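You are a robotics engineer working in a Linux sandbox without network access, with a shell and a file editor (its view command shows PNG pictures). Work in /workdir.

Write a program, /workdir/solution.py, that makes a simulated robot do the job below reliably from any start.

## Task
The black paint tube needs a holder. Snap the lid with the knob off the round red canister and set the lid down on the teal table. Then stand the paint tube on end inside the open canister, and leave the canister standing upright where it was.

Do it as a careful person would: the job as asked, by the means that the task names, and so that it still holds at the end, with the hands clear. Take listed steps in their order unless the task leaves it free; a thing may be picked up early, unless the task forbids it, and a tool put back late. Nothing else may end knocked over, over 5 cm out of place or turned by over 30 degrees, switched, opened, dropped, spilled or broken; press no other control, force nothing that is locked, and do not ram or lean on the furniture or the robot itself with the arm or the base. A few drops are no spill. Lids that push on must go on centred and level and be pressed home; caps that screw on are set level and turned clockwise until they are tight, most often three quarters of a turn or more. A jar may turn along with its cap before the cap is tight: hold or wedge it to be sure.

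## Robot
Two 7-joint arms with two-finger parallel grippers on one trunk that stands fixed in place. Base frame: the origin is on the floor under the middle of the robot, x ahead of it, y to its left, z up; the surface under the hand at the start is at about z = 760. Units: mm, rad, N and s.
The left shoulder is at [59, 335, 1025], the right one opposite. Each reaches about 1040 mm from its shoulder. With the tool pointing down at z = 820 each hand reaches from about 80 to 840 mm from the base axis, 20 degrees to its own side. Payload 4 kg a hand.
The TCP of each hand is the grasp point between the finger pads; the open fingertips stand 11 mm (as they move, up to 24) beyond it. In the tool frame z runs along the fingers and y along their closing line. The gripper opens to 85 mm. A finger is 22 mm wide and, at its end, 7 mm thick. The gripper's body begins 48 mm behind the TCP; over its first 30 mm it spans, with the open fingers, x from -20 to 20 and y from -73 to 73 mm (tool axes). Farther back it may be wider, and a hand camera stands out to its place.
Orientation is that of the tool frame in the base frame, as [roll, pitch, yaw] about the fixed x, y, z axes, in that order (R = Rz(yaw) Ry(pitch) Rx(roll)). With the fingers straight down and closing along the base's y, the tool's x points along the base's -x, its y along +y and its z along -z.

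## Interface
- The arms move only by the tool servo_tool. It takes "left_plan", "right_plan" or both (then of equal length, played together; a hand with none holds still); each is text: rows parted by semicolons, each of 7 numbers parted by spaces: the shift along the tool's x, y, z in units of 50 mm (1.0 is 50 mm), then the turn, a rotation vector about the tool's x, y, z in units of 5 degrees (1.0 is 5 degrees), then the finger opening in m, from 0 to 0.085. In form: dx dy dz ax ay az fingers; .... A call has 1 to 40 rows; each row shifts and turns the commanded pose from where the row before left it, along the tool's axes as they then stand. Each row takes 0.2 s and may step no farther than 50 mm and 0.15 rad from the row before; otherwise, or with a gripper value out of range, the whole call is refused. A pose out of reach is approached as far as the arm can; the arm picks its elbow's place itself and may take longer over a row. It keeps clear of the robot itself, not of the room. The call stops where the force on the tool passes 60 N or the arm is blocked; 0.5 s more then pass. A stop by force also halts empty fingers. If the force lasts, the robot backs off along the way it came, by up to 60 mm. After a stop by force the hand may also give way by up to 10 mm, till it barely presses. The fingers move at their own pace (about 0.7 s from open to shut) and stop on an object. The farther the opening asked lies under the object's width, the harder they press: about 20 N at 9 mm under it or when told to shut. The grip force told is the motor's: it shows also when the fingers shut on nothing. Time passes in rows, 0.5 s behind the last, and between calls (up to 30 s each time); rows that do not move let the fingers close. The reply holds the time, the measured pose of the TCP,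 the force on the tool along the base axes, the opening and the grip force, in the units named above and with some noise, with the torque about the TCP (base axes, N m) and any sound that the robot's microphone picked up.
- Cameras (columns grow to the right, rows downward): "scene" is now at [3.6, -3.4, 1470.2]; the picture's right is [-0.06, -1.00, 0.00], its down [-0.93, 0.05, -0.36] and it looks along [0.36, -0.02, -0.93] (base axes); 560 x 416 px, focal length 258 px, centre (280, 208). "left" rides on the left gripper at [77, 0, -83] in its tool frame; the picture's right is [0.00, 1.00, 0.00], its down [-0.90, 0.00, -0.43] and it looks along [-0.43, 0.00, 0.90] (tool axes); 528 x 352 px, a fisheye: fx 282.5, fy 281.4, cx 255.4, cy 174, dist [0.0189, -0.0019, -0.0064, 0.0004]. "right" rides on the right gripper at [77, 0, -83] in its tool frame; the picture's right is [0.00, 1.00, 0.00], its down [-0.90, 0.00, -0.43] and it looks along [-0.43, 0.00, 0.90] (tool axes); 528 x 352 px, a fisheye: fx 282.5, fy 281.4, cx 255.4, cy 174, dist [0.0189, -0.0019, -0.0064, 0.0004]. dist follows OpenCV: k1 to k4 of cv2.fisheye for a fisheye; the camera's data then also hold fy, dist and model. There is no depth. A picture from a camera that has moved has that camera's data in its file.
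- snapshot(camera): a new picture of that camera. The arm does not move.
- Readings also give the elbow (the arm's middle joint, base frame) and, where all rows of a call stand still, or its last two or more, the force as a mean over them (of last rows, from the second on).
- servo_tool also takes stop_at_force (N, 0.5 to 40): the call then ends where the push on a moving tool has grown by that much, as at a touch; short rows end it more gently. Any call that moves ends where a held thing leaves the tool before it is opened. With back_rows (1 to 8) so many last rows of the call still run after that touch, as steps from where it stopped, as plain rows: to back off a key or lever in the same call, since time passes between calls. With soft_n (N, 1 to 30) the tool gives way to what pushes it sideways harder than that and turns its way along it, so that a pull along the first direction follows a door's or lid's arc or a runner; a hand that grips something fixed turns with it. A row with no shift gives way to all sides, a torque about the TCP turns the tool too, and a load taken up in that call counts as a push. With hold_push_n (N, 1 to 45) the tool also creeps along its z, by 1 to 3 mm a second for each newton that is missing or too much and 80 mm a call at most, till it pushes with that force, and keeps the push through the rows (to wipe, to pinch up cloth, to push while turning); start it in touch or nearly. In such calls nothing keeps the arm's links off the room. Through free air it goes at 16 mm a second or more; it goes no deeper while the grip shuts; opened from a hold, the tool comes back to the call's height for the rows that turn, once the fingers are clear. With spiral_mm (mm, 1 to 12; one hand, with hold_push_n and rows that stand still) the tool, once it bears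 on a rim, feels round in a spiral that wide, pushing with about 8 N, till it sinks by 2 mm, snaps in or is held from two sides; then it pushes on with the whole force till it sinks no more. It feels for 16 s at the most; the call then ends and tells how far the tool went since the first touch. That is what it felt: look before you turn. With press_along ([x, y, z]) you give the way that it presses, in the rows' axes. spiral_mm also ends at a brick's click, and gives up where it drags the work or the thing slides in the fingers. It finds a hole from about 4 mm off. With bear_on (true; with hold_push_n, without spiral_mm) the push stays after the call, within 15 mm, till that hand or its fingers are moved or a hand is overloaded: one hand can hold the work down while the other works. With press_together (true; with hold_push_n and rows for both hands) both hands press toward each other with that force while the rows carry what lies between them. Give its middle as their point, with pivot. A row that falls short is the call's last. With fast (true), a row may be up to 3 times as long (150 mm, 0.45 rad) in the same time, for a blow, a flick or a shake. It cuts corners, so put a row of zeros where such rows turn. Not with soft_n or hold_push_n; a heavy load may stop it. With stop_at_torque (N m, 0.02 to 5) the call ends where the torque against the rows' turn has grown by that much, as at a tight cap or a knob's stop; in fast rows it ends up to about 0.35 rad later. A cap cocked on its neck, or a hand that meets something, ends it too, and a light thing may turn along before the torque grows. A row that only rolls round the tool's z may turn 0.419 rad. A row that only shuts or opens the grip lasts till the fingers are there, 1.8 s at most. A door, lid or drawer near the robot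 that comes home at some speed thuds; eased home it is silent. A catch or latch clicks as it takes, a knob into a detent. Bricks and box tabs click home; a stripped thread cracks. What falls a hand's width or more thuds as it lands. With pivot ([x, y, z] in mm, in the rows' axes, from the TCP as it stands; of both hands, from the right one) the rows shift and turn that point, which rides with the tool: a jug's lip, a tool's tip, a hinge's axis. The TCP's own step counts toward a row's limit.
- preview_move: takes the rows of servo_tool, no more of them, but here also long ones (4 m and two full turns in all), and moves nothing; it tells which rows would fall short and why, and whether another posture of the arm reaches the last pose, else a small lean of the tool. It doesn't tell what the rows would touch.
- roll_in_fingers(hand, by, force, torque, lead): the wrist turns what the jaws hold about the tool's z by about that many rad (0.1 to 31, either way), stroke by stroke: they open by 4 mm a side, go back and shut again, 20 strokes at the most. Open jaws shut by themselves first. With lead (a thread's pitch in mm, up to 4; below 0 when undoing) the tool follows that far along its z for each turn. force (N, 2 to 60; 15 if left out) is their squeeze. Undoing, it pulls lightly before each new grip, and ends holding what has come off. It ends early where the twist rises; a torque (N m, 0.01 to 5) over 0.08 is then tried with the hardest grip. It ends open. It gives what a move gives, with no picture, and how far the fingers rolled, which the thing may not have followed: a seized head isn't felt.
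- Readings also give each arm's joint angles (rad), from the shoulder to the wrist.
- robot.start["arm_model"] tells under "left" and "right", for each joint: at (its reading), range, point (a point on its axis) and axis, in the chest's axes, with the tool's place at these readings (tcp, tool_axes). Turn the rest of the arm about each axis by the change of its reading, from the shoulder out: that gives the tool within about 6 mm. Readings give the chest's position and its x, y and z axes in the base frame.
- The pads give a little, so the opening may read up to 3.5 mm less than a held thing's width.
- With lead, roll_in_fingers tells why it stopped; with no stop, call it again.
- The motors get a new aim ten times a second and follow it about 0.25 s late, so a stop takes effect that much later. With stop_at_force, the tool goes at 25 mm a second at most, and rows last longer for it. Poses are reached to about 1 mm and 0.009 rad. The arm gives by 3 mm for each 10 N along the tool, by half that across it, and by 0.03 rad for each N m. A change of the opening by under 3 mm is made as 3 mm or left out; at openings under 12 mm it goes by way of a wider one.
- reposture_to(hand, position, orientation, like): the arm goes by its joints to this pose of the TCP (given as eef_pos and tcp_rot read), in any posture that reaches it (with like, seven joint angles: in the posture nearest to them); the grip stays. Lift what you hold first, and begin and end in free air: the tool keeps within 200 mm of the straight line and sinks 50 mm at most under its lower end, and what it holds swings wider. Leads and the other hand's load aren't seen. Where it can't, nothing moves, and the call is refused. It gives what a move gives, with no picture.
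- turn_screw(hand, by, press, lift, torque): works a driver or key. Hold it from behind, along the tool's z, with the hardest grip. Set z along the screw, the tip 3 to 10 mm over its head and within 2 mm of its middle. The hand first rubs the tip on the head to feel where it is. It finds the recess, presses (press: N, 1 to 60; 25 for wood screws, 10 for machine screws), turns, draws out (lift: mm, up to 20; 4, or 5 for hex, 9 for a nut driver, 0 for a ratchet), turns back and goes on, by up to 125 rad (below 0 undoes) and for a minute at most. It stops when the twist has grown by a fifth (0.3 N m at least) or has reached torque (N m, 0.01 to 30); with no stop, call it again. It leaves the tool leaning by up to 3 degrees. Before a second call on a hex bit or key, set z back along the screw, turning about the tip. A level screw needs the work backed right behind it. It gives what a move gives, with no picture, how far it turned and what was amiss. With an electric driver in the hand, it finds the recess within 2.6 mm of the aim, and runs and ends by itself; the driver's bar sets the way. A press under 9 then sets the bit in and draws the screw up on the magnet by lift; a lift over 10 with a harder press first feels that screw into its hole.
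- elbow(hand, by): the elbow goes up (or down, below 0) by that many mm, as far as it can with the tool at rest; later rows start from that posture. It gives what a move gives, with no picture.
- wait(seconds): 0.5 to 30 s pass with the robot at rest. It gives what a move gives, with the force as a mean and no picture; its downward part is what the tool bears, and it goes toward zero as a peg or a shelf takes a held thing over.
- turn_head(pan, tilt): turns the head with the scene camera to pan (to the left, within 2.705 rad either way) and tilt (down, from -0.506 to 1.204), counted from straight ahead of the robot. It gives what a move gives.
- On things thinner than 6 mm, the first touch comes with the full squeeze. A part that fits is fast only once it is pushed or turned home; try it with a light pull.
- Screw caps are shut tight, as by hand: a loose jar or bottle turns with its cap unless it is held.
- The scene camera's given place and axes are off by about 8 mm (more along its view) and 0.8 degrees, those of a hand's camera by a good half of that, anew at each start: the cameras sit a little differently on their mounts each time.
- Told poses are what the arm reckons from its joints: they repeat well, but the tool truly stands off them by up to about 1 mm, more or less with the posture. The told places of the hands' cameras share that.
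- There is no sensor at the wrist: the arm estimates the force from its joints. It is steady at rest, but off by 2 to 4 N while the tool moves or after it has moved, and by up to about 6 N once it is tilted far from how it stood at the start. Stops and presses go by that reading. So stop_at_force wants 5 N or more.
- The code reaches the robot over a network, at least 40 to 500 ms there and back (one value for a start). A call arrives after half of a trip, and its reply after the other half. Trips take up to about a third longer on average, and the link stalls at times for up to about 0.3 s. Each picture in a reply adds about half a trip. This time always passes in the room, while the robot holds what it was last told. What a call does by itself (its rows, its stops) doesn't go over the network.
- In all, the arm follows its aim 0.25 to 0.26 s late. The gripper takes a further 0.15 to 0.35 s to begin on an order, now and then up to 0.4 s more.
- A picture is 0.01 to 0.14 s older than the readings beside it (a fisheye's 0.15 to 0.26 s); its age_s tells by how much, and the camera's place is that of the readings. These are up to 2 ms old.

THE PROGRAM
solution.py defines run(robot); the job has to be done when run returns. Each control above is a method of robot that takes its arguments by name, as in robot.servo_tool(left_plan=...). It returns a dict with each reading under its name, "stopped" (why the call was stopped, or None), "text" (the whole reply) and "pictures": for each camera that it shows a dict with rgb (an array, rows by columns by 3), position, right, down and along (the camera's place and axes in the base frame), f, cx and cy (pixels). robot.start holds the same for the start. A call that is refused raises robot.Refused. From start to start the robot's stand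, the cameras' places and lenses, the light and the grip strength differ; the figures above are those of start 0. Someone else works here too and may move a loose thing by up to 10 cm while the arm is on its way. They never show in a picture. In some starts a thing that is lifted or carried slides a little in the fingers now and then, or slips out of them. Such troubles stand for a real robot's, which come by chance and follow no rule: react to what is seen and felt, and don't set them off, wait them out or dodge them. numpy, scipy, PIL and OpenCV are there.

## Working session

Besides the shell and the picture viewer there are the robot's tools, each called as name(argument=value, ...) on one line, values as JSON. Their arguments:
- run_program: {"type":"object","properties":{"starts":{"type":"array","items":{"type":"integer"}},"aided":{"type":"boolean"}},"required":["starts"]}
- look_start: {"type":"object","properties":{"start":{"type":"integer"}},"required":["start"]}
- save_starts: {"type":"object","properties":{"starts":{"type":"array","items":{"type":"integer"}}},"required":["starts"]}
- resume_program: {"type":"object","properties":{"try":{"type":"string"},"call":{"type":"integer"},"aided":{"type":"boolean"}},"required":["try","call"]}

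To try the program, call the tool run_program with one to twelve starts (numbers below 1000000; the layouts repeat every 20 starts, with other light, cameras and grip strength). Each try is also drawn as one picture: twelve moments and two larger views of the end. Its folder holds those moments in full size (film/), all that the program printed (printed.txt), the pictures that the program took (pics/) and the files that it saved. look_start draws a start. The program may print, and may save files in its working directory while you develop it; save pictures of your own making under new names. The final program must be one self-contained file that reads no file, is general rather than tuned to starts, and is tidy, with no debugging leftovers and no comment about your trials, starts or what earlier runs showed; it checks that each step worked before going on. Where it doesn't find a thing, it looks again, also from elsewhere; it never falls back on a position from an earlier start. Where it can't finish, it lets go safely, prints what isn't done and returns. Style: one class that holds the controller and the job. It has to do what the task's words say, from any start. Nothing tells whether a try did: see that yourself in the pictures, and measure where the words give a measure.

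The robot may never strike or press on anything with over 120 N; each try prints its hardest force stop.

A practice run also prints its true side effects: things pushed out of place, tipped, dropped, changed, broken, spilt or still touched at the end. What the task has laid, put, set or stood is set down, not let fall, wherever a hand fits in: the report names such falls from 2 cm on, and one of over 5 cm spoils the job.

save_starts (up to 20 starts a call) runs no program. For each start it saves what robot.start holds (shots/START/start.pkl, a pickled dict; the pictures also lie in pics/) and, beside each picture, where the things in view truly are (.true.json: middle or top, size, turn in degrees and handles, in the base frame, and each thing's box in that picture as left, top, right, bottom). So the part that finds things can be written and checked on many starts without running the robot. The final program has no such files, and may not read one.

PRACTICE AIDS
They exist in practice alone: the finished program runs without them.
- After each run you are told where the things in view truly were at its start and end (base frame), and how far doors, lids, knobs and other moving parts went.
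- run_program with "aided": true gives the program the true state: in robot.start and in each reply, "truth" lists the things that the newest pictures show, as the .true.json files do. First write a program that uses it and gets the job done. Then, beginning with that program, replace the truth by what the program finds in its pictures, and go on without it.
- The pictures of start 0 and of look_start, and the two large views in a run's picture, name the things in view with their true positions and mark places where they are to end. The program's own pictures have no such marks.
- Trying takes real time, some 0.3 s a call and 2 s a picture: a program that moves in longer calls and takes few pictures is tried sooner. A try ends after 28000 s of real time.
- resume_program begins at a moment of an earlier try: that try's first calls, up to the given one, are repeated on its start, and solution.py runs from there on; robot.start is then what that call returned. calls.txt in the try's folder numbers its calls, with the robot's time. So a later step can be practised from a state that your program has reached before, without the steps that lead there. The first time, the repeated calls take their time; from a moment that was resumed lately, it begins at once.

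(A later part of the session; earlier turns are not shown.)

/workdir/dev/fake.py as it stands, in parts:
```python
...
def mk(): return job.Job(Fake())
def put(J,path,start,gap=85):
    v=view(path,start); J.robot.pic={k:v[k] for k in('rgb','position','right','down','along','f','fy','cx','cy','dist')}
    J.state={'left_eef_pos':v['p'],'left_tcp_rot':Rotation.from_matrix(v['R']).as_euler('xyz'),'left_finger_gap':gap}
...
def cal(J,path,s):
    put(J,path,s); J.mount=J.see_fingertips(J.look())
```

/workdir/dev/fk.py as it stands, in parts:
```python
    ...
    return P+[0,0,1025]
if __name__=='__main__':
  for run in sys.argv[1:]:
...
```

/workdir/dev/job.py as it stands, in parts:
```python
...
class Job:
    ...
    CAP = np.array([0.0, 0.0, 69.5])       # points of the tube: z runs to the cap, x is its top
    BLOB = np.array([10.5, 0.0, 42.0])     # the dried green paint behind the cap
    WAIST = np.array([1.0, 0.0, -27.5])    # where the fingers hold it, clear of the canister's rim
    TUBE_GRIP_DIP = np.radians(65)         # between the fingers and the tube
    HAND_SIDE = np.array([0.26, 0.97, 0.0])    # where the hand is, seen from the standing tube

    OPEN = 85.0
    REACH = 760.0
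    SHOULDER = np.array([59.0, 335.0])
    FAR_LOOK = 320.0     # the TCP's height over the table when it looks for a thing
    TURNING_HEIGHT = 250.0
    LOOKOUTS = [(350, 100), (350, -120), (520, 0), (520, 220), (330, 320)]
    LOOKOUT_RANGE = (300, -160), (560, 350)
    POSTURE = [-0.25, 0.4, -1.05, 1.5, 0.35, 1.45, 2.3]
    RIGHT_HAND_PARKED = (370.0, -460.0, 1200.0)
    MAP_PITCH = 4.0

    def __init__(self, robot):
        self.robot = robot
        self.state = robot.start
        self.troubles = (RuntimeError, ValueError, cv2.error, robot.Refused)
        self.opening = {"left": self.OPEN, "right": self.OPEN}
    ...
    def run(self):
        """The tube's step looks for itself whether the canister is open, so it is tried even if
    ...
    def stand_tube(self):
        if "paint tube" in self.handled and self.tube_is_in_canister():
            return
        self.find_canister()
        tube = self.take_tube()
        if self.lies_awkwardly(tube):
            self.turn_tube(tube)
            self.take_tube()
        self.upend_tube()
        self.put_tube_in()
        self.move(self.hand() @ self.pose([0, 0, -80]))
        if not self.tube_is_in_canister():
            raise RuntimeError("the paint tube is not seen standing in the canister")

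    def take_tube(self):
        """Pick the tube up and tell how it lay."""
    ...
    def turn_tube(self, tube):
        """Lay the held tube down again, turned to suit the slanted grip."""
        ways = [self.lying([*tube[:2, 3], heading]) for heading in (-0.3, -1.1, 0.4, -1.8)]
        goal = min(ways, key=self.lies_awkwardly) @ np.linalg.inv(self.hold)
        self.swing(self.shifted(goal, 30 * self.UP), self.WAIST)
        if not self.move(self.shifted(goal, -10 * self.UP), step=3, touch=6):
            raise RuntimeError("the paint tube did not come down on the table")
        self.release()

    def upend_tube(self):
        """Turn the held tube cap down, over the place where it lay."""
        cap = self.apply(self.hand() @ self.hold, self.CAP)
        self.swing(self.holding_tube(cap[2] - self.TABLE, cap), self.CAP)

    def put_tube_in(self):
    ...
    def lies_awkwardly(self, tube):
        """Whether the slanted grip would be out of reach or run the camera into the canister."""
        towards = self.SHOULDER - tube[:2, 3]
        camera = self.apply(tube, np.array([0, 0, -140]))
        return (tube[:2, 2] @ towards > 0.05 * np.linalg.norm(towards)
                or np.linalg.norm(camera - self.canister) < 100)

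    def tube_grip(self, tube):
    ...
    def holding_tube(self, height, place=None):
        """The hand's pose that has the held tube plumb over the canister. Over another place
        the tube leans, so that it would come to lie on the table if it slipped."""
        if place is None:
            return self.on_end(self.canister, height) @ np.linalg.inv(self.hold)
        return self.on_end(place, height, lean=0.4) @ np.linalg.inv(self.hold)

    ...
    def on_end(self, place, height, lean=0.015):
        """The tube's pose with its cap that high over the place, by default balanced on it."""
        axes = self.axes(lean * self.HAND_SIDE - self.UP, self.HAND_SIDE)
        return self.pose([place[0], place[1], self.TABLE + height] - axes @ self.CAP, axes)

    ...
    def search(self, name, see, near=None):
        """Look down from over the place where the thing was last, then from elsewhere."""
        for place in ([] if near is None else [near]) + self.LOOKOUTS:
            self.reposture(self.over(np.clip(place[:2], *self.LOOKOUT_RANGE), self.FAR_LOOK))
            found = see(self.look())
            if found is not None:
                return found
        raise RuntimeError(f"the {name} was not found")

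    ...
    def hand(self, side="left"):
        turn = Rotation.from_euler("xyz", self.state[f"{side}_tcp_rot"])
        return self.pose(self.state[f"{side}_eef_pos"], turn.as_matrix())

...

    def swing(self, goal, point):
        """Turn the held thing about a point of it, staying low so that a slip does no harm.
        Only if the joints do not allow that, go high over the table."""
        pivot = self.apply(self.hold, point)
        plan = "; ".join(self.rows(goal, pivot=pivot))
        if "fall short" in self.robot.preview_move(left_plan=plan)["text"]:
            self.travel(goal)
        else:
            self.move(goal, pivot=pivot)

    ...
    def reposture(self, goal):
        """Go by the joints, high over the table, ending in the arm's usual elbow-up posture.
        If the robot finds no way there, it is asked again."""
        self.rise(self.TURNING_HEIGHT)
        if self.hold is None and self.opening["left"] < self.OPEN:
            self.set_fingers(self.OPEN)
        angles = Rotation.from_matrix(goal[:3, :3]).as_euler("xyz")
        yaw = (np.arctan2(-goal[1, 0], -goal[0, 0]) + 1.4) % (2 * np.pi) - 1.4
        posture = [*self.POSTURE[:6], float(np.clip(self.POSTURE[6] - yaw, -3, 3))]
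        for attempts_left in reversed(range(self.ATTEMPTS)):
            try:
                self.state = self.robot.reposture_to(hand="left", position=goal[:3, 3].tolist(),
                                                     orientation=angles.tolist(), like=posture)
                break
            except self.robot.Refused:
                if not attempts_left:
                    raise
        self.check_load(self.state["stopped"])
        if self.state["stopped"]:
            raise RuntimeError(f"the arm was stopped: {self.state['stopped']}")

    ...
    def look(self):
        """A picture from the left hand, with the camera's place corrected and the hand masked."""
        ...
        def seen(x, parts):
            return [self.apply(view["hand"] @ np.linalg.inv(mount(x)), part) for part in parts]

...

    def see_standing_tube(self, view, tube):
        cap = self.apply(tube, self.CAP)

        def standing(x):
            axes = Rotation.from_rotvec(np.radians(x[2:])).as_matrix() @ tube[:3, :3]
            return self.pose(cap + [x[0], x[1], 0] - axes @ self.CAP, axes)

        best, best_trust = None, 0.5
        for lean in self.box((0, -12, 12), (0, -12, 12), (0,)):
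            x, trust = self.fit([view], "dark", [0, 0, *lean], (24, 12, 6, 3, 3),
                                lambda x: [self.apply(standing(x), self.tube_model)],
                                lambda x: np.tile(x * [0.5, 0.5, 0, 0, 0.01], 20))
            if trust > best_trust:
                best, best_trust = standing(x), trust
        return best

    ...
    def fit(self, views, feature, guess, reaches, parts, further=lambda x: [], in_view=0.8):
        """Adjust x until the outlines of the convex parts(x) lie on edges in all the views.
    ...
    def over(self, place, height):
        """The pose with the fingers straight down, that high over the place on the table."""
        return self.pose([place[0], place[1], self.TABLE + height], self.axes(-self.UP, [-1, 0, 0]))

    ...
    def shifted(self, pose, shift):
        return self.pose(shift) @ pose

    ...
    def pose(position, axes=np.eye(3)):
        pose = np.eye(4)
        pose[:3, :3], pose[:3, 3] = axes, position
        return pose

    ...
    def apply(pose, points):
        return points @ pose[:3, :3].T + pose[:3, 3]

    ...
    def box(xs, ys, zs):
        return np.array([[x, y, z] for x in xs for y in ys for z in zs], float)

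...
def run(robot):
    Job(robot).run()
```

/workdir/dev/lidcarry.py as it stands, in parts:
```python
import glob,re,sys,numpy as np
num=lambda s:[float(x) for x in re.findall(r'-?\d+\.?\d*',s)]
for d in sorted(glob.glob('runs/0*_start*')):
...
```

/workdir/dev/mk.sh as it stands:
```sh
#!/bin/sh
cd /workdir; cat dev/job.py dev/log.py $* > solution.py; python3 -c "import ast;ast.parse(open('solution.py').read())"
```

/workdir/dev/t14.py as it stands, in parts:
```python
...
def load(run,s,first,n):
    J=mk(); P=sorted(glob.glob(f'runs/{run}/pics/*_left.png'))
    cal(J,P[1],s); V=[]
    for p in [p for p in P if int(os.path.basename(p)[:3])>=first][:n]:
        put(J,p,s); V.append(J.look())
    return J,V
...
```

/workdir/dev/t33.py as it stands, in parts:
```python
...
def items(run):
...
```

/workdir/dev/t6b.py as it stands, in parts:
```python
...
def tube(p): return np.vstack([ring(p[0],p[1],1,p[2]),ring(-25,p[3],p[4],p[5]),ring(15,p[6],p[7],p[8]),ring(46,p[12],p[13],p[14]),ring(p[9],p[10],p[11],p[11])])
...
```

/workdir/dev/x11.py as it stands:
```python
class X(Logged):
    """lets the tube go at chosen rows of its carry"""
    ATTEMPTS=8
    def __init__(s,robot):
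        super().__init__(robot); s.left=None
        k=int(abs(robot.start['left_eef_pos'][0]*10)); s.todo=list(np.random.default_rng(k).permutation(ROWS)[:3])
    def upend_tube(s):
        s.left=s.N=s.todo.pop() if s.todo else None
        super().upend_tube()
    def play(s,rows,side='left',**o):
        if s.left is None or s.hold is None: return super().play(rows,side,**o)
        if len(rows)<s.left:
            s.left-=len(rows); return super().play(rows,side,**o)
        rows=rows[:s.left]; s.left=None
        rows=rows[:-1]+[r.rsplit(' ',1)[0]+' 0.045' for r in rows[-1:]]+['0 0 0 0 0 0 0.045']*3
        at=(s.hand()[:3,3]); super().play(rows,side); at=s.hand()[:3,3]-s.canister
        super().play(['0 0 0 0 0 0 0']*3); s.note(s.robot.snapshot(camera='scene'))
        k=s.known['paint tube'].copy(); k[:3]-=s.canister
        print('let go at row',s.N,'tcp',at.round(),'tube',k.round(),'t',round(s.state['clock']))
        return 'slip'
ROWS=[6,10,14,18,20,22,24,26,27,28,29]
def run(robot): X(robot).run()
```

```bash
cd /workdir; grep -n "LETGO\|TRUE paint" runs/066_start128/log.txt | head -30; ls runs/066_start128; cat dev/kin.py | head -60
```

```text
2:      TRUE paint tube [ 329. -190.  775.    1.  160.]
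60:      TRUE paint tube [ 329. -189.  805.    1.  160.]
62:      TRUE paint tube [ 320. -251.  775.    1. -164.]
65:LETGO
92:LETGO
119:LETGO
146:LETGO
173:LETGO
200:LETGO
227:LETGO
254:LETGO
bare3.png
calls.txt
film
film.png
log.txt
pics
printed.txt
solution.py
import numpy as np, pickle
from scipy.spatial.transform import Rotation as Rot
from scipy.optimize import least_squares
D=pickle.load(open('/workdir/shots/0/start.pkl','rb'))
def fk(h,q,full=False):
    m=D['arm_model'][h]; R=np.eye(3); t=np.zeros(3); pts=[]
    for a,p,ax,qi in zip(m['at'],m['point'],m['axis'],q):
        p=np.array(p); ax=np.array(ax); ax=ax/np.linalg.norm(ax)
        pts.append(R@p+t+[0,0,1024.8])
        Ri=Rot.from_rotvec(ax*(qi-a)).as_matrix()
        t=t+R@(p-Ri@p); R=R@Ri
    P=R@np.array(m['tcp'])+t+[0,0,1024.8]; A=R@np.array(m['tool_axes']).T
    return (P,A,pts) if full else (P,A)
def ik(h,p,R,q0,w=0.5):
    m=D['arm_model'][h]; lo,hi=np.array(m['range']).T
    q0=np.clip(q0,lo+1e-3,hi-1e-3)
    def f(q):
        P,A=fk(h,q); return np.r_[P-p,300*Rot.from_matrix(A@R.T).as_rotvec(),w*(q-q0)]
    r=least_squares(f,q0,bounds=(lo,hi)); return r.x,np.linalg.norm(r.fun[:6])
```

```bash
cd /workdir; sed -n 52,92p runs/066_start128/log.txt | grep -v ' look ' | cut -c1-330; python3 -c "
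import pickle,numpy as np
D=pickle.load(open('shots/0/start.pkl','rb'));m=D['arm_model']['left']
for k,v in m.items(): print(k,v)"
```

```text
   see_lying_tube (array([ 327.2, -187.9,  775. ]), array([ 53.8, -19.7,   0. ]), -20.2)
t=52.0 play [ 296.1 -175.8  831.6] [0.4, -0.15, -0.91] gap 60.1 q [ 0.9  0.9 -0.8  1.7  1.3  1.   1.2] 
t=54.4 play [ 296.7 -177.4  787.4] [0.4, -0.15, -0.91] gap 60.1 q [ 0.9  0.9 -0.7  1.7  1.4  0.9  1.1] 
   see_lying_tube (array([ 328.3, -187.8,  775. ]), array([ 53.8, -19.7,   0. ]), -20.1)
t=56.9 play [ 297.1 -177.4  787.7] [0.4, -0.15, -0.91] gap 35.6 q [ 0.9  0.9 -0.7  1.7  1.4  0.9  1.1] 
t=58.1 play [ 297.  -177.   817.2] [0.4, -0.15, -0.91] gap 35.6 q [ 0.9  0.9 -0.8  1.7  1.3  1.   1.2] 
      TRUE paint tube [ 329. -189.  805.    1.  160.]
t=61.5 play [ 316.8 -231.1  869.5] [-0.02, -0.3, -0.95] gap 45.2 q [ 0.6  0.9 -1.   1.4  0.8  0.9  1. ] 
      TRUE paint tube [ 320. -251.  775.    1. -164.]
t=63.5 play [ 316.8 -231.1  869.6] [-0.02, -0.3, -0.95] gap 0.0 q [ 0.6  0.9 -1.   1.4  0.8  0.9  1. ] 
t=66.9 play [ 316.8 -231.1  869.6] [-0.02, -0.3, -0.95] gap 59.1 q [ 0.6  0.9 -1.   1.4  0.8  0.9  1. ] 
LETGO
t=68.1 play [ 316.9 -230.2  970.5] [-0.02, -0.3, -0.95] gap 59.1 q [ 0.6  0.8 -1.1  1.3  0.7  1.1  1.1] 
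t=69.0 play [ 317.1 -230.7 1009.5] [-0.01, -0.3, -0.95] gap 59.1 q [ 0.6  0.8 -1.1  1.2  0.7  1.2  1.1] 
t=70.8 play [ 316.8 -230.6 1009.7] [-0.02, -0.3, -0.95] gap 85.2 q [ 0.6  0.8 -1.1  1.2  0.7  1.2  1.1] 
t=75.5 repo [ 387.3  138.8 1009.9] [-0.24, -0.87, -0.44] gap 85.2 q [-0.9  1.  -1.3  1.9 -0.2  1.   1.8] 
t=76.5 play [387.3 139.2 960.2] [-0.23, -0.87, -0.43] gap 85.2 q [-0.9  1.1 -1.2  2.  -0.2  0.9  1.8] 
   see_standing_tube None
t=78.5 play [419.8 261.6 960. ] [-0.23, -0.87, -0.43] gap 85.2 q [-1.1  1.1 -1.2  1.7 -0.1  1.2  1.9] 
   see_standing_tube None
t=80.0 play [ 419.8  261.  1009.9] [-0.23, -0.87, -0.44] gap 85.2 q [-1.1  1.  -1.2  1.7 -0.2  1.3  1.8] 
t=83.8 repo [ 365.7   59.3 1079.7] [-0.0, -0.0, -1.0] gap 85.2 q [ 0.   0.4 -1.1  1.5  0.3  1.5  2.1] 
   see_canister [365.9  59.6 760. ]
t=85.4 repo [ 350.3  100.  1080.3] [0.0, -0.0, -1.0] gap 85.2 q [-0.2  0.3 -1.1  1.6  0.3  1.4  2.2] 
   see_lying_tube (array([ 315. , -243.2,  775. ]), array([52.4, 23.1,  0. ]), 23.8)
t=89.9 repo [ 315.4 -160.5 1079.2] [-0.0, -0.0, -1.0] gap 85.2 q [ 0.7  0.8 -1.   0.9  0.6  1.7  1.7] 
   see_lying_tube (array([ 317.6, -251.5,  775. ]), array([55. , 16.1,  0. ]), 16.3)
t=93.2 play [ 286.7 -260.4  951.6] [0.4, 0.13, -0.91] gap 85.2 q [ 1.2  1.  -0.7  0.8  1.   1.6  1.2] 
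t=94.4 play [ 285.6 -261.3  866.3] [0.41, 0.11, -0.91] gap 85.2 q [ 1.2  1.1 -0.7  1.   1.   1.5  1. ] 
   see_lying_tube (array([ 317.5, -251.6,  775. ]), array([55.1, 15.9,  0. ]), 16.1)
t=96.6 play [ 285.5 -260.6  832. ] [0.4, 0.12, -0.91] gap 60.5 q [ 1.1  1.1 -0.7  1.   1.   1.4  1. ] 
t=98.5 play [ 285.7 -260.   806.5] [0.4, 0.12, -0.91] gap 60.5 q [ 1.1  1.1 -0.7  1.   1.   1.4  1. ] ['left hand out of reach, approached as far as the arm can: row 6 (row 6: the arm would meet the other arm; shor']
LETGO
at [-0.24906, 0.40561, -1.04877, 1.40185, 0.34907, 1.531, 2.36405]
range [[-3.05433, 3.05433], [-2.19911, 2.19911], [-3.05433, 3.05433], [0.03491, 2.53073], [-3.05433, 3.05433], [-2.04204, 2.04204], [-3.05433, 3.05433]]
point [[60.0, 330.0, -128.4], [58.7, 335.2, 0.0], [137.6, 361.8, 193.3], [213.9, 378.0, 388.8], [358.3, 227.6, 382.7], [433.6, 153.3, 378.5], [433.5, 153.1, 211.1]]
axis [[0.0, 0.0, -1.0], [-0.2464, 0.9692, 0.0], [0.3825, 0.0973, 0.9188], [0.649, 0.6795, -0.3421], [0.7126, -0.7005, -0.0396], [0.701, 0.7131, -0.0003], [-0.0001, -0.0004, -1.0]]
slides [False, False, False, False, False, False, False]
tcp [433.5, 153.1, 69.0]
tool_axes [[-1.0, -0.0007, 0.0001], [-0.0007, 1.0, -0.0004], [-0.0001, -0.0004, -1.0]]
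```

View /workdir/start0/pics/000_scene.png

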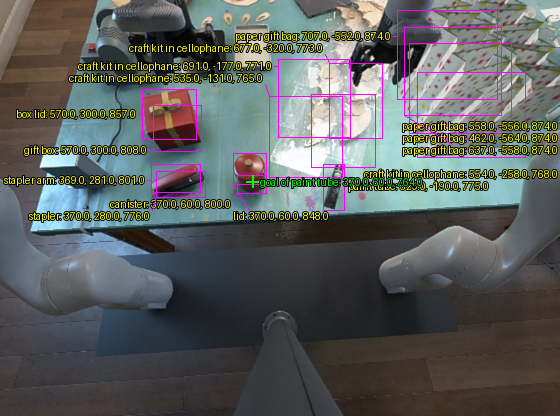

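```bash
cd /workdir; grep -n "see_standing\|look \|TRUE paint" runs/066_start125/log.txt | sed -n 12,40p | cut -c1-120; ls runs/066_start125/pics | head -40 | tr '\n' ' '; cat dev/fake.py; cat dev/mont.py
```

```text
56:   look 11 cal [-4.1 -0.   8.3]
60:   look 12 cal [-4.1 -0.   8.3]
64:      TRUE paint tube [ 379. -140.  805.    1.  160.]
66:      TRUE paint tube [ 362. -192.  775.    1. -158.]
75:   look 13 cal [-4.1 -0.   8.3]
76:   see_standing_tube None
78:   look 14 cal [-4.1 -0.   8.3]
79:   see_standing_tube None
82:   look 15 cal [-4.1 -0.   8.3]
85:   look 16 cal [-4.1 -0.   8.3]
88:   look 17 cal [-4.1 -0.   8.3]
92:   look 18 cal [-4.1 -0.   8.3]
96:   look 19 cal [-4.1 -0.   8.3]
99:      TRUE paint tube [ 363. -193.  775.    1. -157.]
101:      TRUE paint tube [ 364. -192.  803.    2. -158.]
103:      TRUE paint tube [ 419. -192.  867.   70. -105.]
105:      TRUE paint tube [ 419. -192.  932.   70. -105.]
107:      TRUE paint tube [ 385.  -16.  931.   71. -103.]
108:   look 20 cal [-4.1 -0.   8.3]
112:      TRUE paint tube [416.  89. 834.  89. -80.]
114:      TRUE paint tube [416.  90. 833.  90. -89.]
118:   look 21 cal [-4.1 -0.   8.3]
119:   see_standing_tube None
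121:   look 22 cal [-4.1 -0.   8.3]
122:   see_standing_tube None
125:   look 23 cal [-4.1 -0.   8.3]
128:   look 24 cal [-4.1 -0.   8.3]
131:   look 25 cal [-4.1 -0.   8.3]
134:   look 26 cal [-4.1 -0.   8.3]
000_left.json 000_left.png 000_right.json 000_right.png 000_scene.json 000_scene.png 005_left.json 005_left.png 007_left.json 007_left.png 010_left.json 010_left.png 012_left.json 012_left.png 014_left.json 014_left.png 018_left.json 018_left.png 031_left.json 031_left.png 035_left.json 035_left.png 037_left.json 037_left.png 040_left.json 040_left.png 043_left.json 043_left.png 047_left.json 047_left.png 054_scene.json 054_scene.png 064_left.json 064_left.png 066_left.json 066_left.png 070_left.json 070_left.png 072_left.json 072_left.png from off import *
import job,time
class Fake:
    Refused=KeyError
    def __init__(s): s.start={}
    def snapshot(s,camera): return {'pictures':{'left':s.pic}}
def mk(): return job.Job(Fake())
def put(J,path,start,gap=85):
    v=view(path,start); J.robot.pic={k:v[k] for k in('rgb','position','right','down','along','f','fy','cx','cy','dist')}
    J.state={'left_eef_pos':v['p'],'left_tcp_rot':Rotation.from_matrix(v['R']).as_euler('xyz'),'left_finger_gap':gap}
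def axis_of(t):
    a=np.radians(t['yaw']); b=np.radians(t['tilt']); return a,b

def cal(J,path,s):
    put(J,path,s); J.mount=J.see_fingertips(J.look())
import sys,cv2,numpy as np
out=sys.argv[1]; cols=int(sys.argv[2]); sc=float(sys.argv[3])
ims=[cv2.imread(f) for f in sys.argv[4:]]
H=max(i.shape[0] for i in ims); W=max(i.shape[1] for i in ims)
L=[]
for f,i in zip(sys.argv[4:],ims):
    c=np.zeros((H,W,3),np.uint8); c[:i.shape[0],:i.shape[1]]=i
    c=cv2.resize(c,None,fx=sc,fy=sc,interpolation=cv2.INTER_CUBIC if sc>1 else cv2.INTER_AREA)
    cv2.putText(c,'/'.join(f.split('/')[1::2]),(3,14),0,0.45,(0,255,255),1); L.append(c)
while len(L)%cols: L.append(L[0]*0)
cv2.imwrite(out,np.vstack([np.hstack(L[i:i+cols]) for i in range(0,len(L),cols)]))
```

```bash
cd /workdir; L=($(ls runs/066_start125/pics/*_left.png)); for i in 13 14 21 22; do echo ${L[$i]}; done; python3 dev/mont.py v/m.png 2 1 ${L[13]} ${L[14]} ${L[21]} ${L[22]}; sed -n 104,123p runs/066_start125/log.txt | cut -c1-150; cat dev/off.py
```

```text
runs/066_start125/pics/064_left.png
runs/066_start125/pics/066_left.png
runs/066_start125/pics/098_left.png
runs/066_start125/pics/100_left.png
t=107.3 play [ 420.  -191.5  971. ] [-0.17, -0.66, -0.73] gap 35.6 q [ 0.1  0.9 -1.1  1.5  0.3  0.7  0.9] 
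      TRUE paint tube [ 419. -192.  932.   70. -105.]
t=109.6 play [386.  -14.9 969.5] [-0.18, -0.66, -0.73] gap 35.6 q [-0.4  0.9 -1.3  1.9  0.3  0.7  1. ] 
      TRUE paint tube [ 385.  -16.  931.   71. -103.]
   look 20 cal [-4.1 -0.   8.3]
   hold [384.6 -15.3 931.9] lean [ -4.4 -18.4  54.1] 
t=111.9 play [415.9  95.9 970.9] [-0.22, -0.82, -0.52] gap 45.5 q [-0.8  1.2 -1.5  1.9  0.2  0.8  1.3] 
      TRUE canister [420. 106. 800.   0.  91.]
      TRUE paint tube [416.  89. 834.  89. -80.]
t=113.8 play [415.9  96.  970.9] [-0.22, -0.82, -0.52] gap 0.0 q [-0.8  1.2 -1.5  1.9  0.2  0.8  1.3] 
      TRUE paint tube [416.  90. 833.  90. -89.]
t=116.9 play [416.   96.  970.9] [-0.22, -0.82, -0.52] gap 59.6 q [-0.8  1.2 -1.5  1.9  0.2  0.8  1.3] 
LETGO
t=118.0 play [439.7 188.  959. ] [-0.23, -0.87, -0.43] gap 85.1 q [-1.   1.4 -1.5  1.7  0.2  1.1  1.5] 
   look 21 cal [-4.1 -0.   8.3]
   see_standing_tube None
t=119.8 play [472.2 309.9 961.4] [-0.23, -0.87, -0.44] gap 85.1 q [-1.1  1.4 -1.5  1.4  0.3  1.4  1.6] 
   look 22 cal [-4.1 -0.   8.3]
   see_standing_tube None
t=121.1 play [ 471.9  309.3 1009.5] [-0.24, -0.86, -0.44] gap 85.1 q [-1.1  1.3 -1.5  1.4  0.2  1.5  1.5] 
import numpy as np, cv2, json, pickle, glob, os, sys
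sys.path.insert(0,'/workdir/dev')
from vis import *
import cam
np.set_printoptions(precision=1,suppress=True,linewidth=170)
def mount(start,h='left'):
    start=start if start<40 else 2; D=pickle.load(open(f'/workdir/shots/{start}/start.pkl','rb')); c=D['pictures'][h]
    R=Rotation.from_euler('xyz',D[h+'_tcp_rot']).as_matrix(); A=np.column_stack([c['right'],c['down'],c['along']])
    return R.T@(np.array(c['position'])-D[h+'_eef_pos']),R.T@A
def view(path,start,h='left'):
    c=cam.load(path); c['axes']=np.column_stack([c['right'],c['down'],c['along']])
    if h!='scene':
        t,A=mount(start,h); c['R']=c['axes']@A.T; c['p']=c['position']-c['R']@t
    c['clear']=np.ones(c['rgb'].shape[:2],np.float32); c['clear'][:2]=0; c['clear'][-2:]=0; c['clear'][:,:2]=0; c['clear'][:,-2:]=0
    return c
def draw(v,d,sc=2):
    im=cv2.resize(v['rgb'][:,:,::-1],None,fx=sc,fy=sc,interpolation=cv2.INTER_CUBIC)
    if 'uv' in d:
      for u,e,k,s in zip(d['uv'],d['edge'],d['use'],d['seen']):
        if s: cv2.circle(im,tuple(np.round((u+.5)*sc-.5).astype(int).tolist()),1,(0,255,255),-1)
        if k: cv2.circle(im,tuple(np.round((e+.5)*sc-.5).astype(int).tolist()),1,(255,0,255),-1)
    return im
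def truths(run):
    out={}
    pics=sorted(p for p in glob.glob(run+'/pics/*.png') if not os.path.basename(p).startswith('000'))
    for i,p in enumerate(pics):
        r=pickle.load(open(f'{run}/{i+1}.pkl','rb')); out[os.path.basename(p)]=r
    return out
def pads(gap=85):
    return [box((-9.6,9.6),(s*gap/2,s*(gap/2+7.6)),(-26,11)) for s in(-1,1)]
def blank(v,m,clouds):
    for c in clouds: cv2.fillConvexPoly(m,np.round(outline(v,c@v['R'].T+v['p'],60)[1]).astype(np.int32),0)
def calib(v,dbg=None):
    f=darkness(v['rgb'])
    shape=lambda x:[(c-x)@v['R'].T+v['p'] for c in pads()]
    x=np.zeros(3)
    for reach in(24,12,6,3,3):
        clear=v['clear'].copy()
        blank(v,clear,[np.vstack([box((-8,16),(s*46,s*60),(2,)),box((-8,20),(s*46,s*80),(-30,))])-x for s in(-1,1)]+[box((-25,15),(-60,60),(-20,-35))-x])
        x,q,seen=fit(v,f,shape,x,reach=(reach,),least=0.2,clear=clear,dbg=dbg,count=100)
    return x,q
def hand(gap):
    tip=11+12.5*np.sqrt(max(0,1-(gap/85)**2)); g=gap/2
    return [np.vstack([box((-12,12),(s*(g-1.5),s*(g+9)),(tip+2,tip-38)),box((-12,14),(s*(g+16),),(tip-10,)),box((-12,20),(s*(g+25),),(-35,))]) for s in(-1,1)]+[box((-12,20),(s*(g+5),s*80),(tip-32,-48)) for s in(-1,1)]
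_C={}
def cview(run,name,s,gap=85,h='left'):
    if (s,h) not in _C:
        _C[s,h]=calib(view(f'/workdir/shots/{s}/pics/000_{h}.png',s,h))[0] if h=='right' else calib(view(sorted(glob.glob(run+'/pics/0[0-9][1-9]_left.png'))[1],s))[0]
    v=view(f'{run}/pics/{name}',s,h); v['position']=v['position']+v['R']@_C[s,h]
    blank(v,v['clear'],hand(gap)); return v
def thing(r,n): return [t for t in r['truth'] if t['name']==n][0]
```

View /workdir/v/m.png

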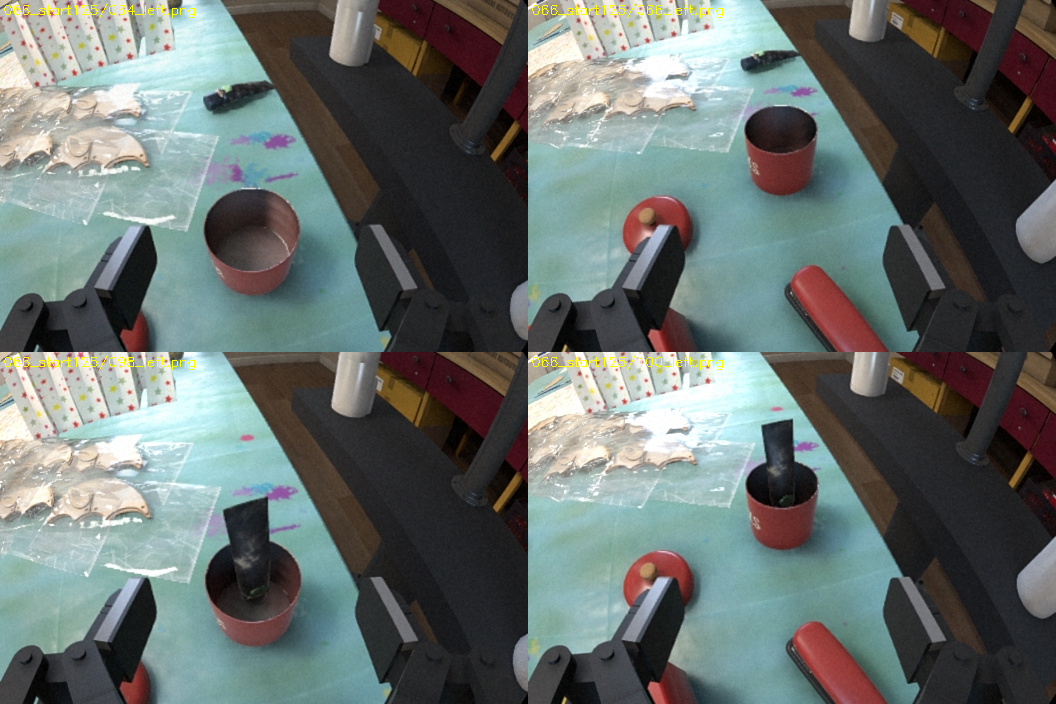

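```bash
cd /workdir/dev; cat > t36.py <<'E'
from fake import *
import re
from multiprocessing import Pool
CAN={0:(370,60),1:(420,110),2:(370,110),3:(320,110)}
def can_of(run):
    for l in open(run+'/log.txt'):
        m=re.search(r'see_canister \[\s*([\d.]+)\s+([-\d.]+)',l)
        if m: return np.array([float(m[1]),float(m[2]),760.])
def cases(run):
    L=sorted(glob.glob(run+'/pics/*_left.png')); out=[]; n=0; tube=None
    for l in open(run+'/log.txt'):
        m=re.search(r'look (\d+)',l)
        if m: n=int(m[1])
        if 'TRUE paint' in l: tube=[float(x) for x in re.findall(r'-?\d+\.?\d*',l)]
        if 'see_standing_tube' in l: out.append((L[n],tube,'None' not in l))
    return L,out
def score(J,view,tube,k,w):
    view=dict(view,dark=view['dark']-k*view['red'])
    cap=J.apply(tube,J.CAP)
    def standing(x):
        axes=Rotation.from_rotvec(np.radians(x[2:])).as_matrix()@tube[:3,:3]
        return J.pose(cap+[x[0],x[1],0]-axes@J.CAP,axes)
    best=0
    for lean in J.box((0,-12,12),(0,-12,12),(0,)):
        x,t=J.fit([view],'dark',[0,0,*lean],(24,12,6,3,3),lambda x:[J.apply(standing(x),J.tube_model)],lambda x:np.tile(x*[w,w,0,0,0.01],20))
        best=max(best,t)
    return best
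def one(run):
    s=int(run.split('start')[1]); c=can_of(run)
    if c is None: return []
    L,C=cases(run); J=mk()
    if not C or len(L)<2: return []
    cal(J,L[1],s)
    if J.mount is None: return []
    res=[]; seen=set()
    for p,t,f in C:
        key=str(t)
        if (key,2) in seen: continue
        seen.add((key,2) if (key,1) in seen else (key,1))
        put(J,p,s); v=J.look(); tube=J.on_end(c,4)
        res.append(f"{p[8:]} {None if t is None else (np.array(t[:4])-[*c,0]).round()} {f} "+' '.join(f'{score(J,v,tube,k,w):.2f}' for k,w in((0,.5),(2,.5),(2,.1),(0,.1),(3,.1))))
    return res
if __name__=='__main__':
    runs=[r for r in sorted(glob.glob('../runs/0[456]*')) if os.path.exists(r+'/log.txt') and 'see_standing' in open(r+'/log.txt').read()]
    print(len(runs)); 
    sel=[r for r in runs if 'see_standing_tube None' in open(r+'/log.txt').read()]+runs[::6]
    with Pool(4) as P:
        for r in P.imap(one,sorted(set(sel))):
            for l in r: print(l,flush=True)
E
nproc; OMP_NUM_THREADS=1 timeout 550 python3 t36.py 2>&1 | tail -70
```

```text
2
16
040_start49/pics/120_left.png [ 4.  1. 73. 90.] True 0.75 0.82 0.85 0.78 0.84
063_start122/pics/059_left.png [-2. -7. 73. 90.] True 0.63 0.62 0.63 0.65 0.63
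066_start122/pics/059_left.png [   6. -374.   15.    1.] False 0.25 0.33 0.35 0.39 0.38
066_start122/pics/061_left.png [   6. -374.   15.    1.] False 0.27 0.28 0.43 0.43 0.30
066_start123/pics/061_left.png [  -7. -223.   71.   84.] False 0.35 0.28 0.41 0.42 0.40
066_start123/pics/063_left.png [  -7. -223.   71.   84.] False 0.28 0.25 0.29 0.34 0.42
066_start128/pics/063_left.png [ -46. -310.   15.    1.] False 0.31 0.28 0.34 0.38 0.31
066_start128/pics/065_left.png [ -46. -310.   15.    1.] False 0.26 0.28 0.27 0.32 0.27
```

```bash
cd /workdir/dev; cat > t37.py <<'E'
from t36 import *
def pos(run):
    s=int(run.split('start')[1]); L=sorted(glob.glob(run+'/pics/*_left.png')); J=mk()
    if not open(run+'/printed.txt').read().strip().split('\n')[-1].startswith('Done'): return ''
    cal(J,L[1],s)
    if J.mount is None: return run+' nocal'
    put(J,L[-1],s); h=J.hand()[:2,3]
    c=min(CAN.values(),key=lambda c:np.linalg.norm(h-[21,80]-c)); off=h-[21,80]-c
    v=J.look(); tube=J.on_end(np.array([*c,760.]),4)
    return f"{L[-1][8:]} {off.round()} "+' '.join(f'{score(J,v,tube,k,w):.2f}' for k,w in((0,.5),(2,.5),(2,.1),(0,.1),(3,.1)))
if __name__=='__main__':
    J=mk(); r='../runs/066_start125'; L=sorted(glob.glob(r+'/pics/*_left.png')); cal(J,L[1],125); print(J.mount is None,can_of(r))
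    if J.mount is None: J.mount=J.pose([-4.1,0,8.3])
    for i in(13,14,21,22):
        put(J,L[i],125); v=J.look(); tube=J.on_end(np.array([420,110,760.]),4)
        print(i,' '.join(f'{score(J,v,tube,k,w):.2f}' for k,w in((0,.5),(2,.5),(2,.1),(0,.1),(3,.1))))
    runs=sorted(glob.glob('../runs/058*')+glob.glob('../runs/057*')+glob.glob('../runs/065*'))
    with Pool(2) as P:
        for r in P.imap(pos,runs): print(r,flush=True)
E
OMP_NUM_THREADS=1 timeout 550 python3 t37.py 2>&1 | tail -40
```

```text
True [416.3 107.5 760. ]
13 0.37 0.39 0.40 0.42 0.41
14 0.25 0.27 0.26 0.27 0.27
21 0.49 0.53 0.53 0.49 0.55
22 0.44 0.45 0.67 0.65 0.68
057_start103/pics/069_left.png [-4. -4.] 0.64 0.63 0.68 0.68 0.68
057_start19/pics/095_left.png [-2. -2.] 0.63 0.65 0.71 0.68 0.72
057_start21/pics/104_left.png [0. 0.] 0.70 0.71 0.75 0.74 0.74
057_start30/pics/070_left.png [-3. -4.] 0.67 0.67 0.67 0.67 0.71
057_start35/pics/069_left.png [-1. -1.] 0.71 0.70 0.75 0.76 0.78
057_start38/pics/072_left.png [-2. -1.] 0.68 0.68 0.69 0.69 0.72
058_start122/pics/070_left.png [-2. -2.] 0.72 0.71 0.75 0.73 0.79
058_start123/pics/072_left.png [-2. -0.] 0.71 0.70 0.79 0.79 0.83
058_start124/pics/292_left.png [-0. -3.] 0.73 0.76 0.73 0.73 0.78
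../runs/058_start125 nocal
058_start126/pics/069_left.png [-1. -3.] 0.72 0.73 0.73 0.71 0.73
058_start127/pics/073_left.png [-2. -1.] 0.69 0.70 0.72 0.69 0.76
058_start128/pics/071_left.png [-3. -1.] 0.62 0.62 0.77 0.78 0.78

058_start130/pics/069_left.png [-7. -3.] 0.62 0.62 0.72 0.72 0.78
058_start131/pics/069_left.png [-3. -2.] 0.67 0.68 0.80 0.78 0.79
058_start132/pics/176_left.png [-3. -5.] 0.65 0.67 0.68 0.67 0.72
058_start133/pics/071_left.png [-1. -4.] 0.72 0.71 0.69 0.70 0.70
065_start122/pics/071_left.png [-1. -3.] 0.72 0.71 0.73 0.72 0.73
065_start123/pics/074_left.png [-1. -1.] 0.75 0.77 0.85 0.80 0.88
../runs/065_start125 nocal
065_start128/pics/071_left.png [-5. -1.] 0.65 0.68 0.80 0.78 0.82
```

```bash
cd /workdir; python3 - <<'E'
p='dev/job.py'; s=open(p).read()
def rep(a,b):
    global s
    assert s.count(a)==1,(s.count(a),a); s=s.replace(a,b)
rep('''    SHOULDER = np.array([59.0, 335.0])
''','''    SHOULDER = np.array([59.0, 335.0])
    OTHER_SHOULDER = np.array([59.0, -335.0])
''')
rep('''    LOOKOUT_RANGE = (300, -160), (560, 350)
''','''    HIGH_RANGE = (300, -160), (560, 350)    # where the hand can be held high over the table
''')
rep('''        self.swing(self.shifted(goal, 30 * self.UP), self.WAIST)
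''','''        self.swing(self.shifted(goal, 30 * self.UP))
''')
rep('''            self.turn_tube(tube)
            self.take_tube()
        self.upend_tube()
''','''            self.turn_tube(tube)
            tube = self.take_tube()
        self.upend_tube(tube)
''')
rep('''    def upend_tube(self):
        """Turn the held tube cap down, over the place where it lay."""
        cap = self.apply(self.hand() @ self.hold, self.CAP)
        self.swing(self.holding_tube(cap[2] - self.TABLE, cap), self.CAP)
''','''    def upend_tube(self, tube):
        """Turn the held tube cap down, over the place where it lay."""
        self.swing(self.holding_tube(self.RIM + 30, tube[:3, 3]))
''')
rep('''        """Whether the slanted grip would be out of reach or run the camera into the canister."""
        towards = self.SHOULDER - tube[:2, 3]
        camera = self.apply(tube, np.array([0, 0, -140]))
        return (tube[:2, 2] @ towards > 0.05 * np.linalg.norm(towards)
                or np.linalg.norm(camera - self.canister) < 100)
''','''        """Whether the slanted grip would be out of reach, or the canister or the other arm would
        be in its way."""
        towards = self.SHOULDER - tube[:2, 3]
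        wrist = tube[:2, 3] - 140 * tube[:2, 2]
        return (tube[:2, 2] @ towards > 0.05 * np.linalg.norm(towards)
                or np.linalg.norm(wrist - self.canister[:2]) < 100
                or np.linalg.norm(wrist - self.OTHER_SHOULDER) < 175)
''')
rep('''            self.reposture(self.over(np.clip(place[:2], *self.LOOKOUT_RANGE), self.FAR_LOOK))
''','''            self.reposture(self.over(place, self.FAR_LOOK))
''')
rep('''    def swing(self, goal, point):
        """Turn the held thing about a point of it, staying low so that a slip does no harm.
        Only if the joints do not allow that, go high over the table."""
        pivot = self.apply(self.hold, point)
''','''    def swing(self, goal):
        """Turn the held thing about its middle, so that it stays over the same bit of table.
        Only if the joints do not allow that, go round high over the table."""
        pivot = self.hold[:3, 3]
''')
rep('''        """Go by the joints, high over the table, ending in the arm's usual elbow-up posture.
        If the robot finds no way there, it is asked again."""
''','''        """Go by the joints, high over the table, to the goal or as near it as the arm's usual
        elbow-up posture allows. If the robot finds no way there, it is asked again."""
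''')
rep('''        angles = Rotation.from_matrix(goal[:3, :3]).as_euler("xyz")
''','''        position = [*np.clip(goal[:2, 3], *self.HIGH_RANGE).tolist(), float(goal[2, 3])]
        angles = Rotation.from_matrix(goal[:3, :3]).as_euler("xyz").tolist()
''')
rep('''                self.state = self.robot.reposture_to(hand="left", position=goal[:3, 3].tolist(),
                                                     orientation=angles.tolist(), like=posture)
''','''                self.state = self.robot.reposture_to(hand="left", position=position,
                                                     orientation=angles, like=posture)
''')
rep('''    def see_standing_tube(self, view, tube):
        cap = self.apply(tube, self.CAP)
''','''    def see_standing_tube(self, view, tube):
        """The tube on end in the canister, whose inside is dark too, but redder."""
        view = dict(view, dark=view["dark"] - 3 * view["red"])
        cap = self.apply(tube, self.CAP)
''')
rep('''                                lambda x: np.tile(x * [0.5, 0.5, 0, 0, 0.01], 20))
            if trust > best_trust:
''','''                                lambda x: np.tile(x * [0.1, 0.1, 0, 0, 0.01], 20))
            if trust > best_trust and np.hypot(*x[:2]) < 36:
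''')
open(p,'w').write(s)
p='dev/x11.py'; s=open(p).read()
rep('''def upend_tube(s):''','''def upend_tube(s,tube):''')
rep('''super().upend_tube()''','''super().upend_tube(tube)''')
rep('ROWS=[6,10,14,18,20,22,24,26,27,28,29]','ROWS=[4,7,10,13,16,19,21,22,23,24,25,26,27]')
rep('ATTEMPTS=8','ATTEMPTS=6')
open(p,'w').write(s)
E
sh dev/mk.sh dev/x11.py; for s in 124 132; do echo == $s; cat runs/058_start$s/printed.txt; done
```

```text
== 124
Setback: what the hand held has slipped out
Setback: the lid could not be made out from close by
Setback: the lid could not be made out from close by
Setback: the fingers did not close on the lid
Setback: the fingers did not close on the lid
Done: the lid lies on the table and the paint tube stands in the canister.
== 132
Setback: what the hand held has slipped out
Setback: what the hand held has slipped out
Setback: the fingers did not close on the lid
Setback: the fingers did not close on the lid
Done: the lid lies on the table and the paint tube stands in the canister.
```

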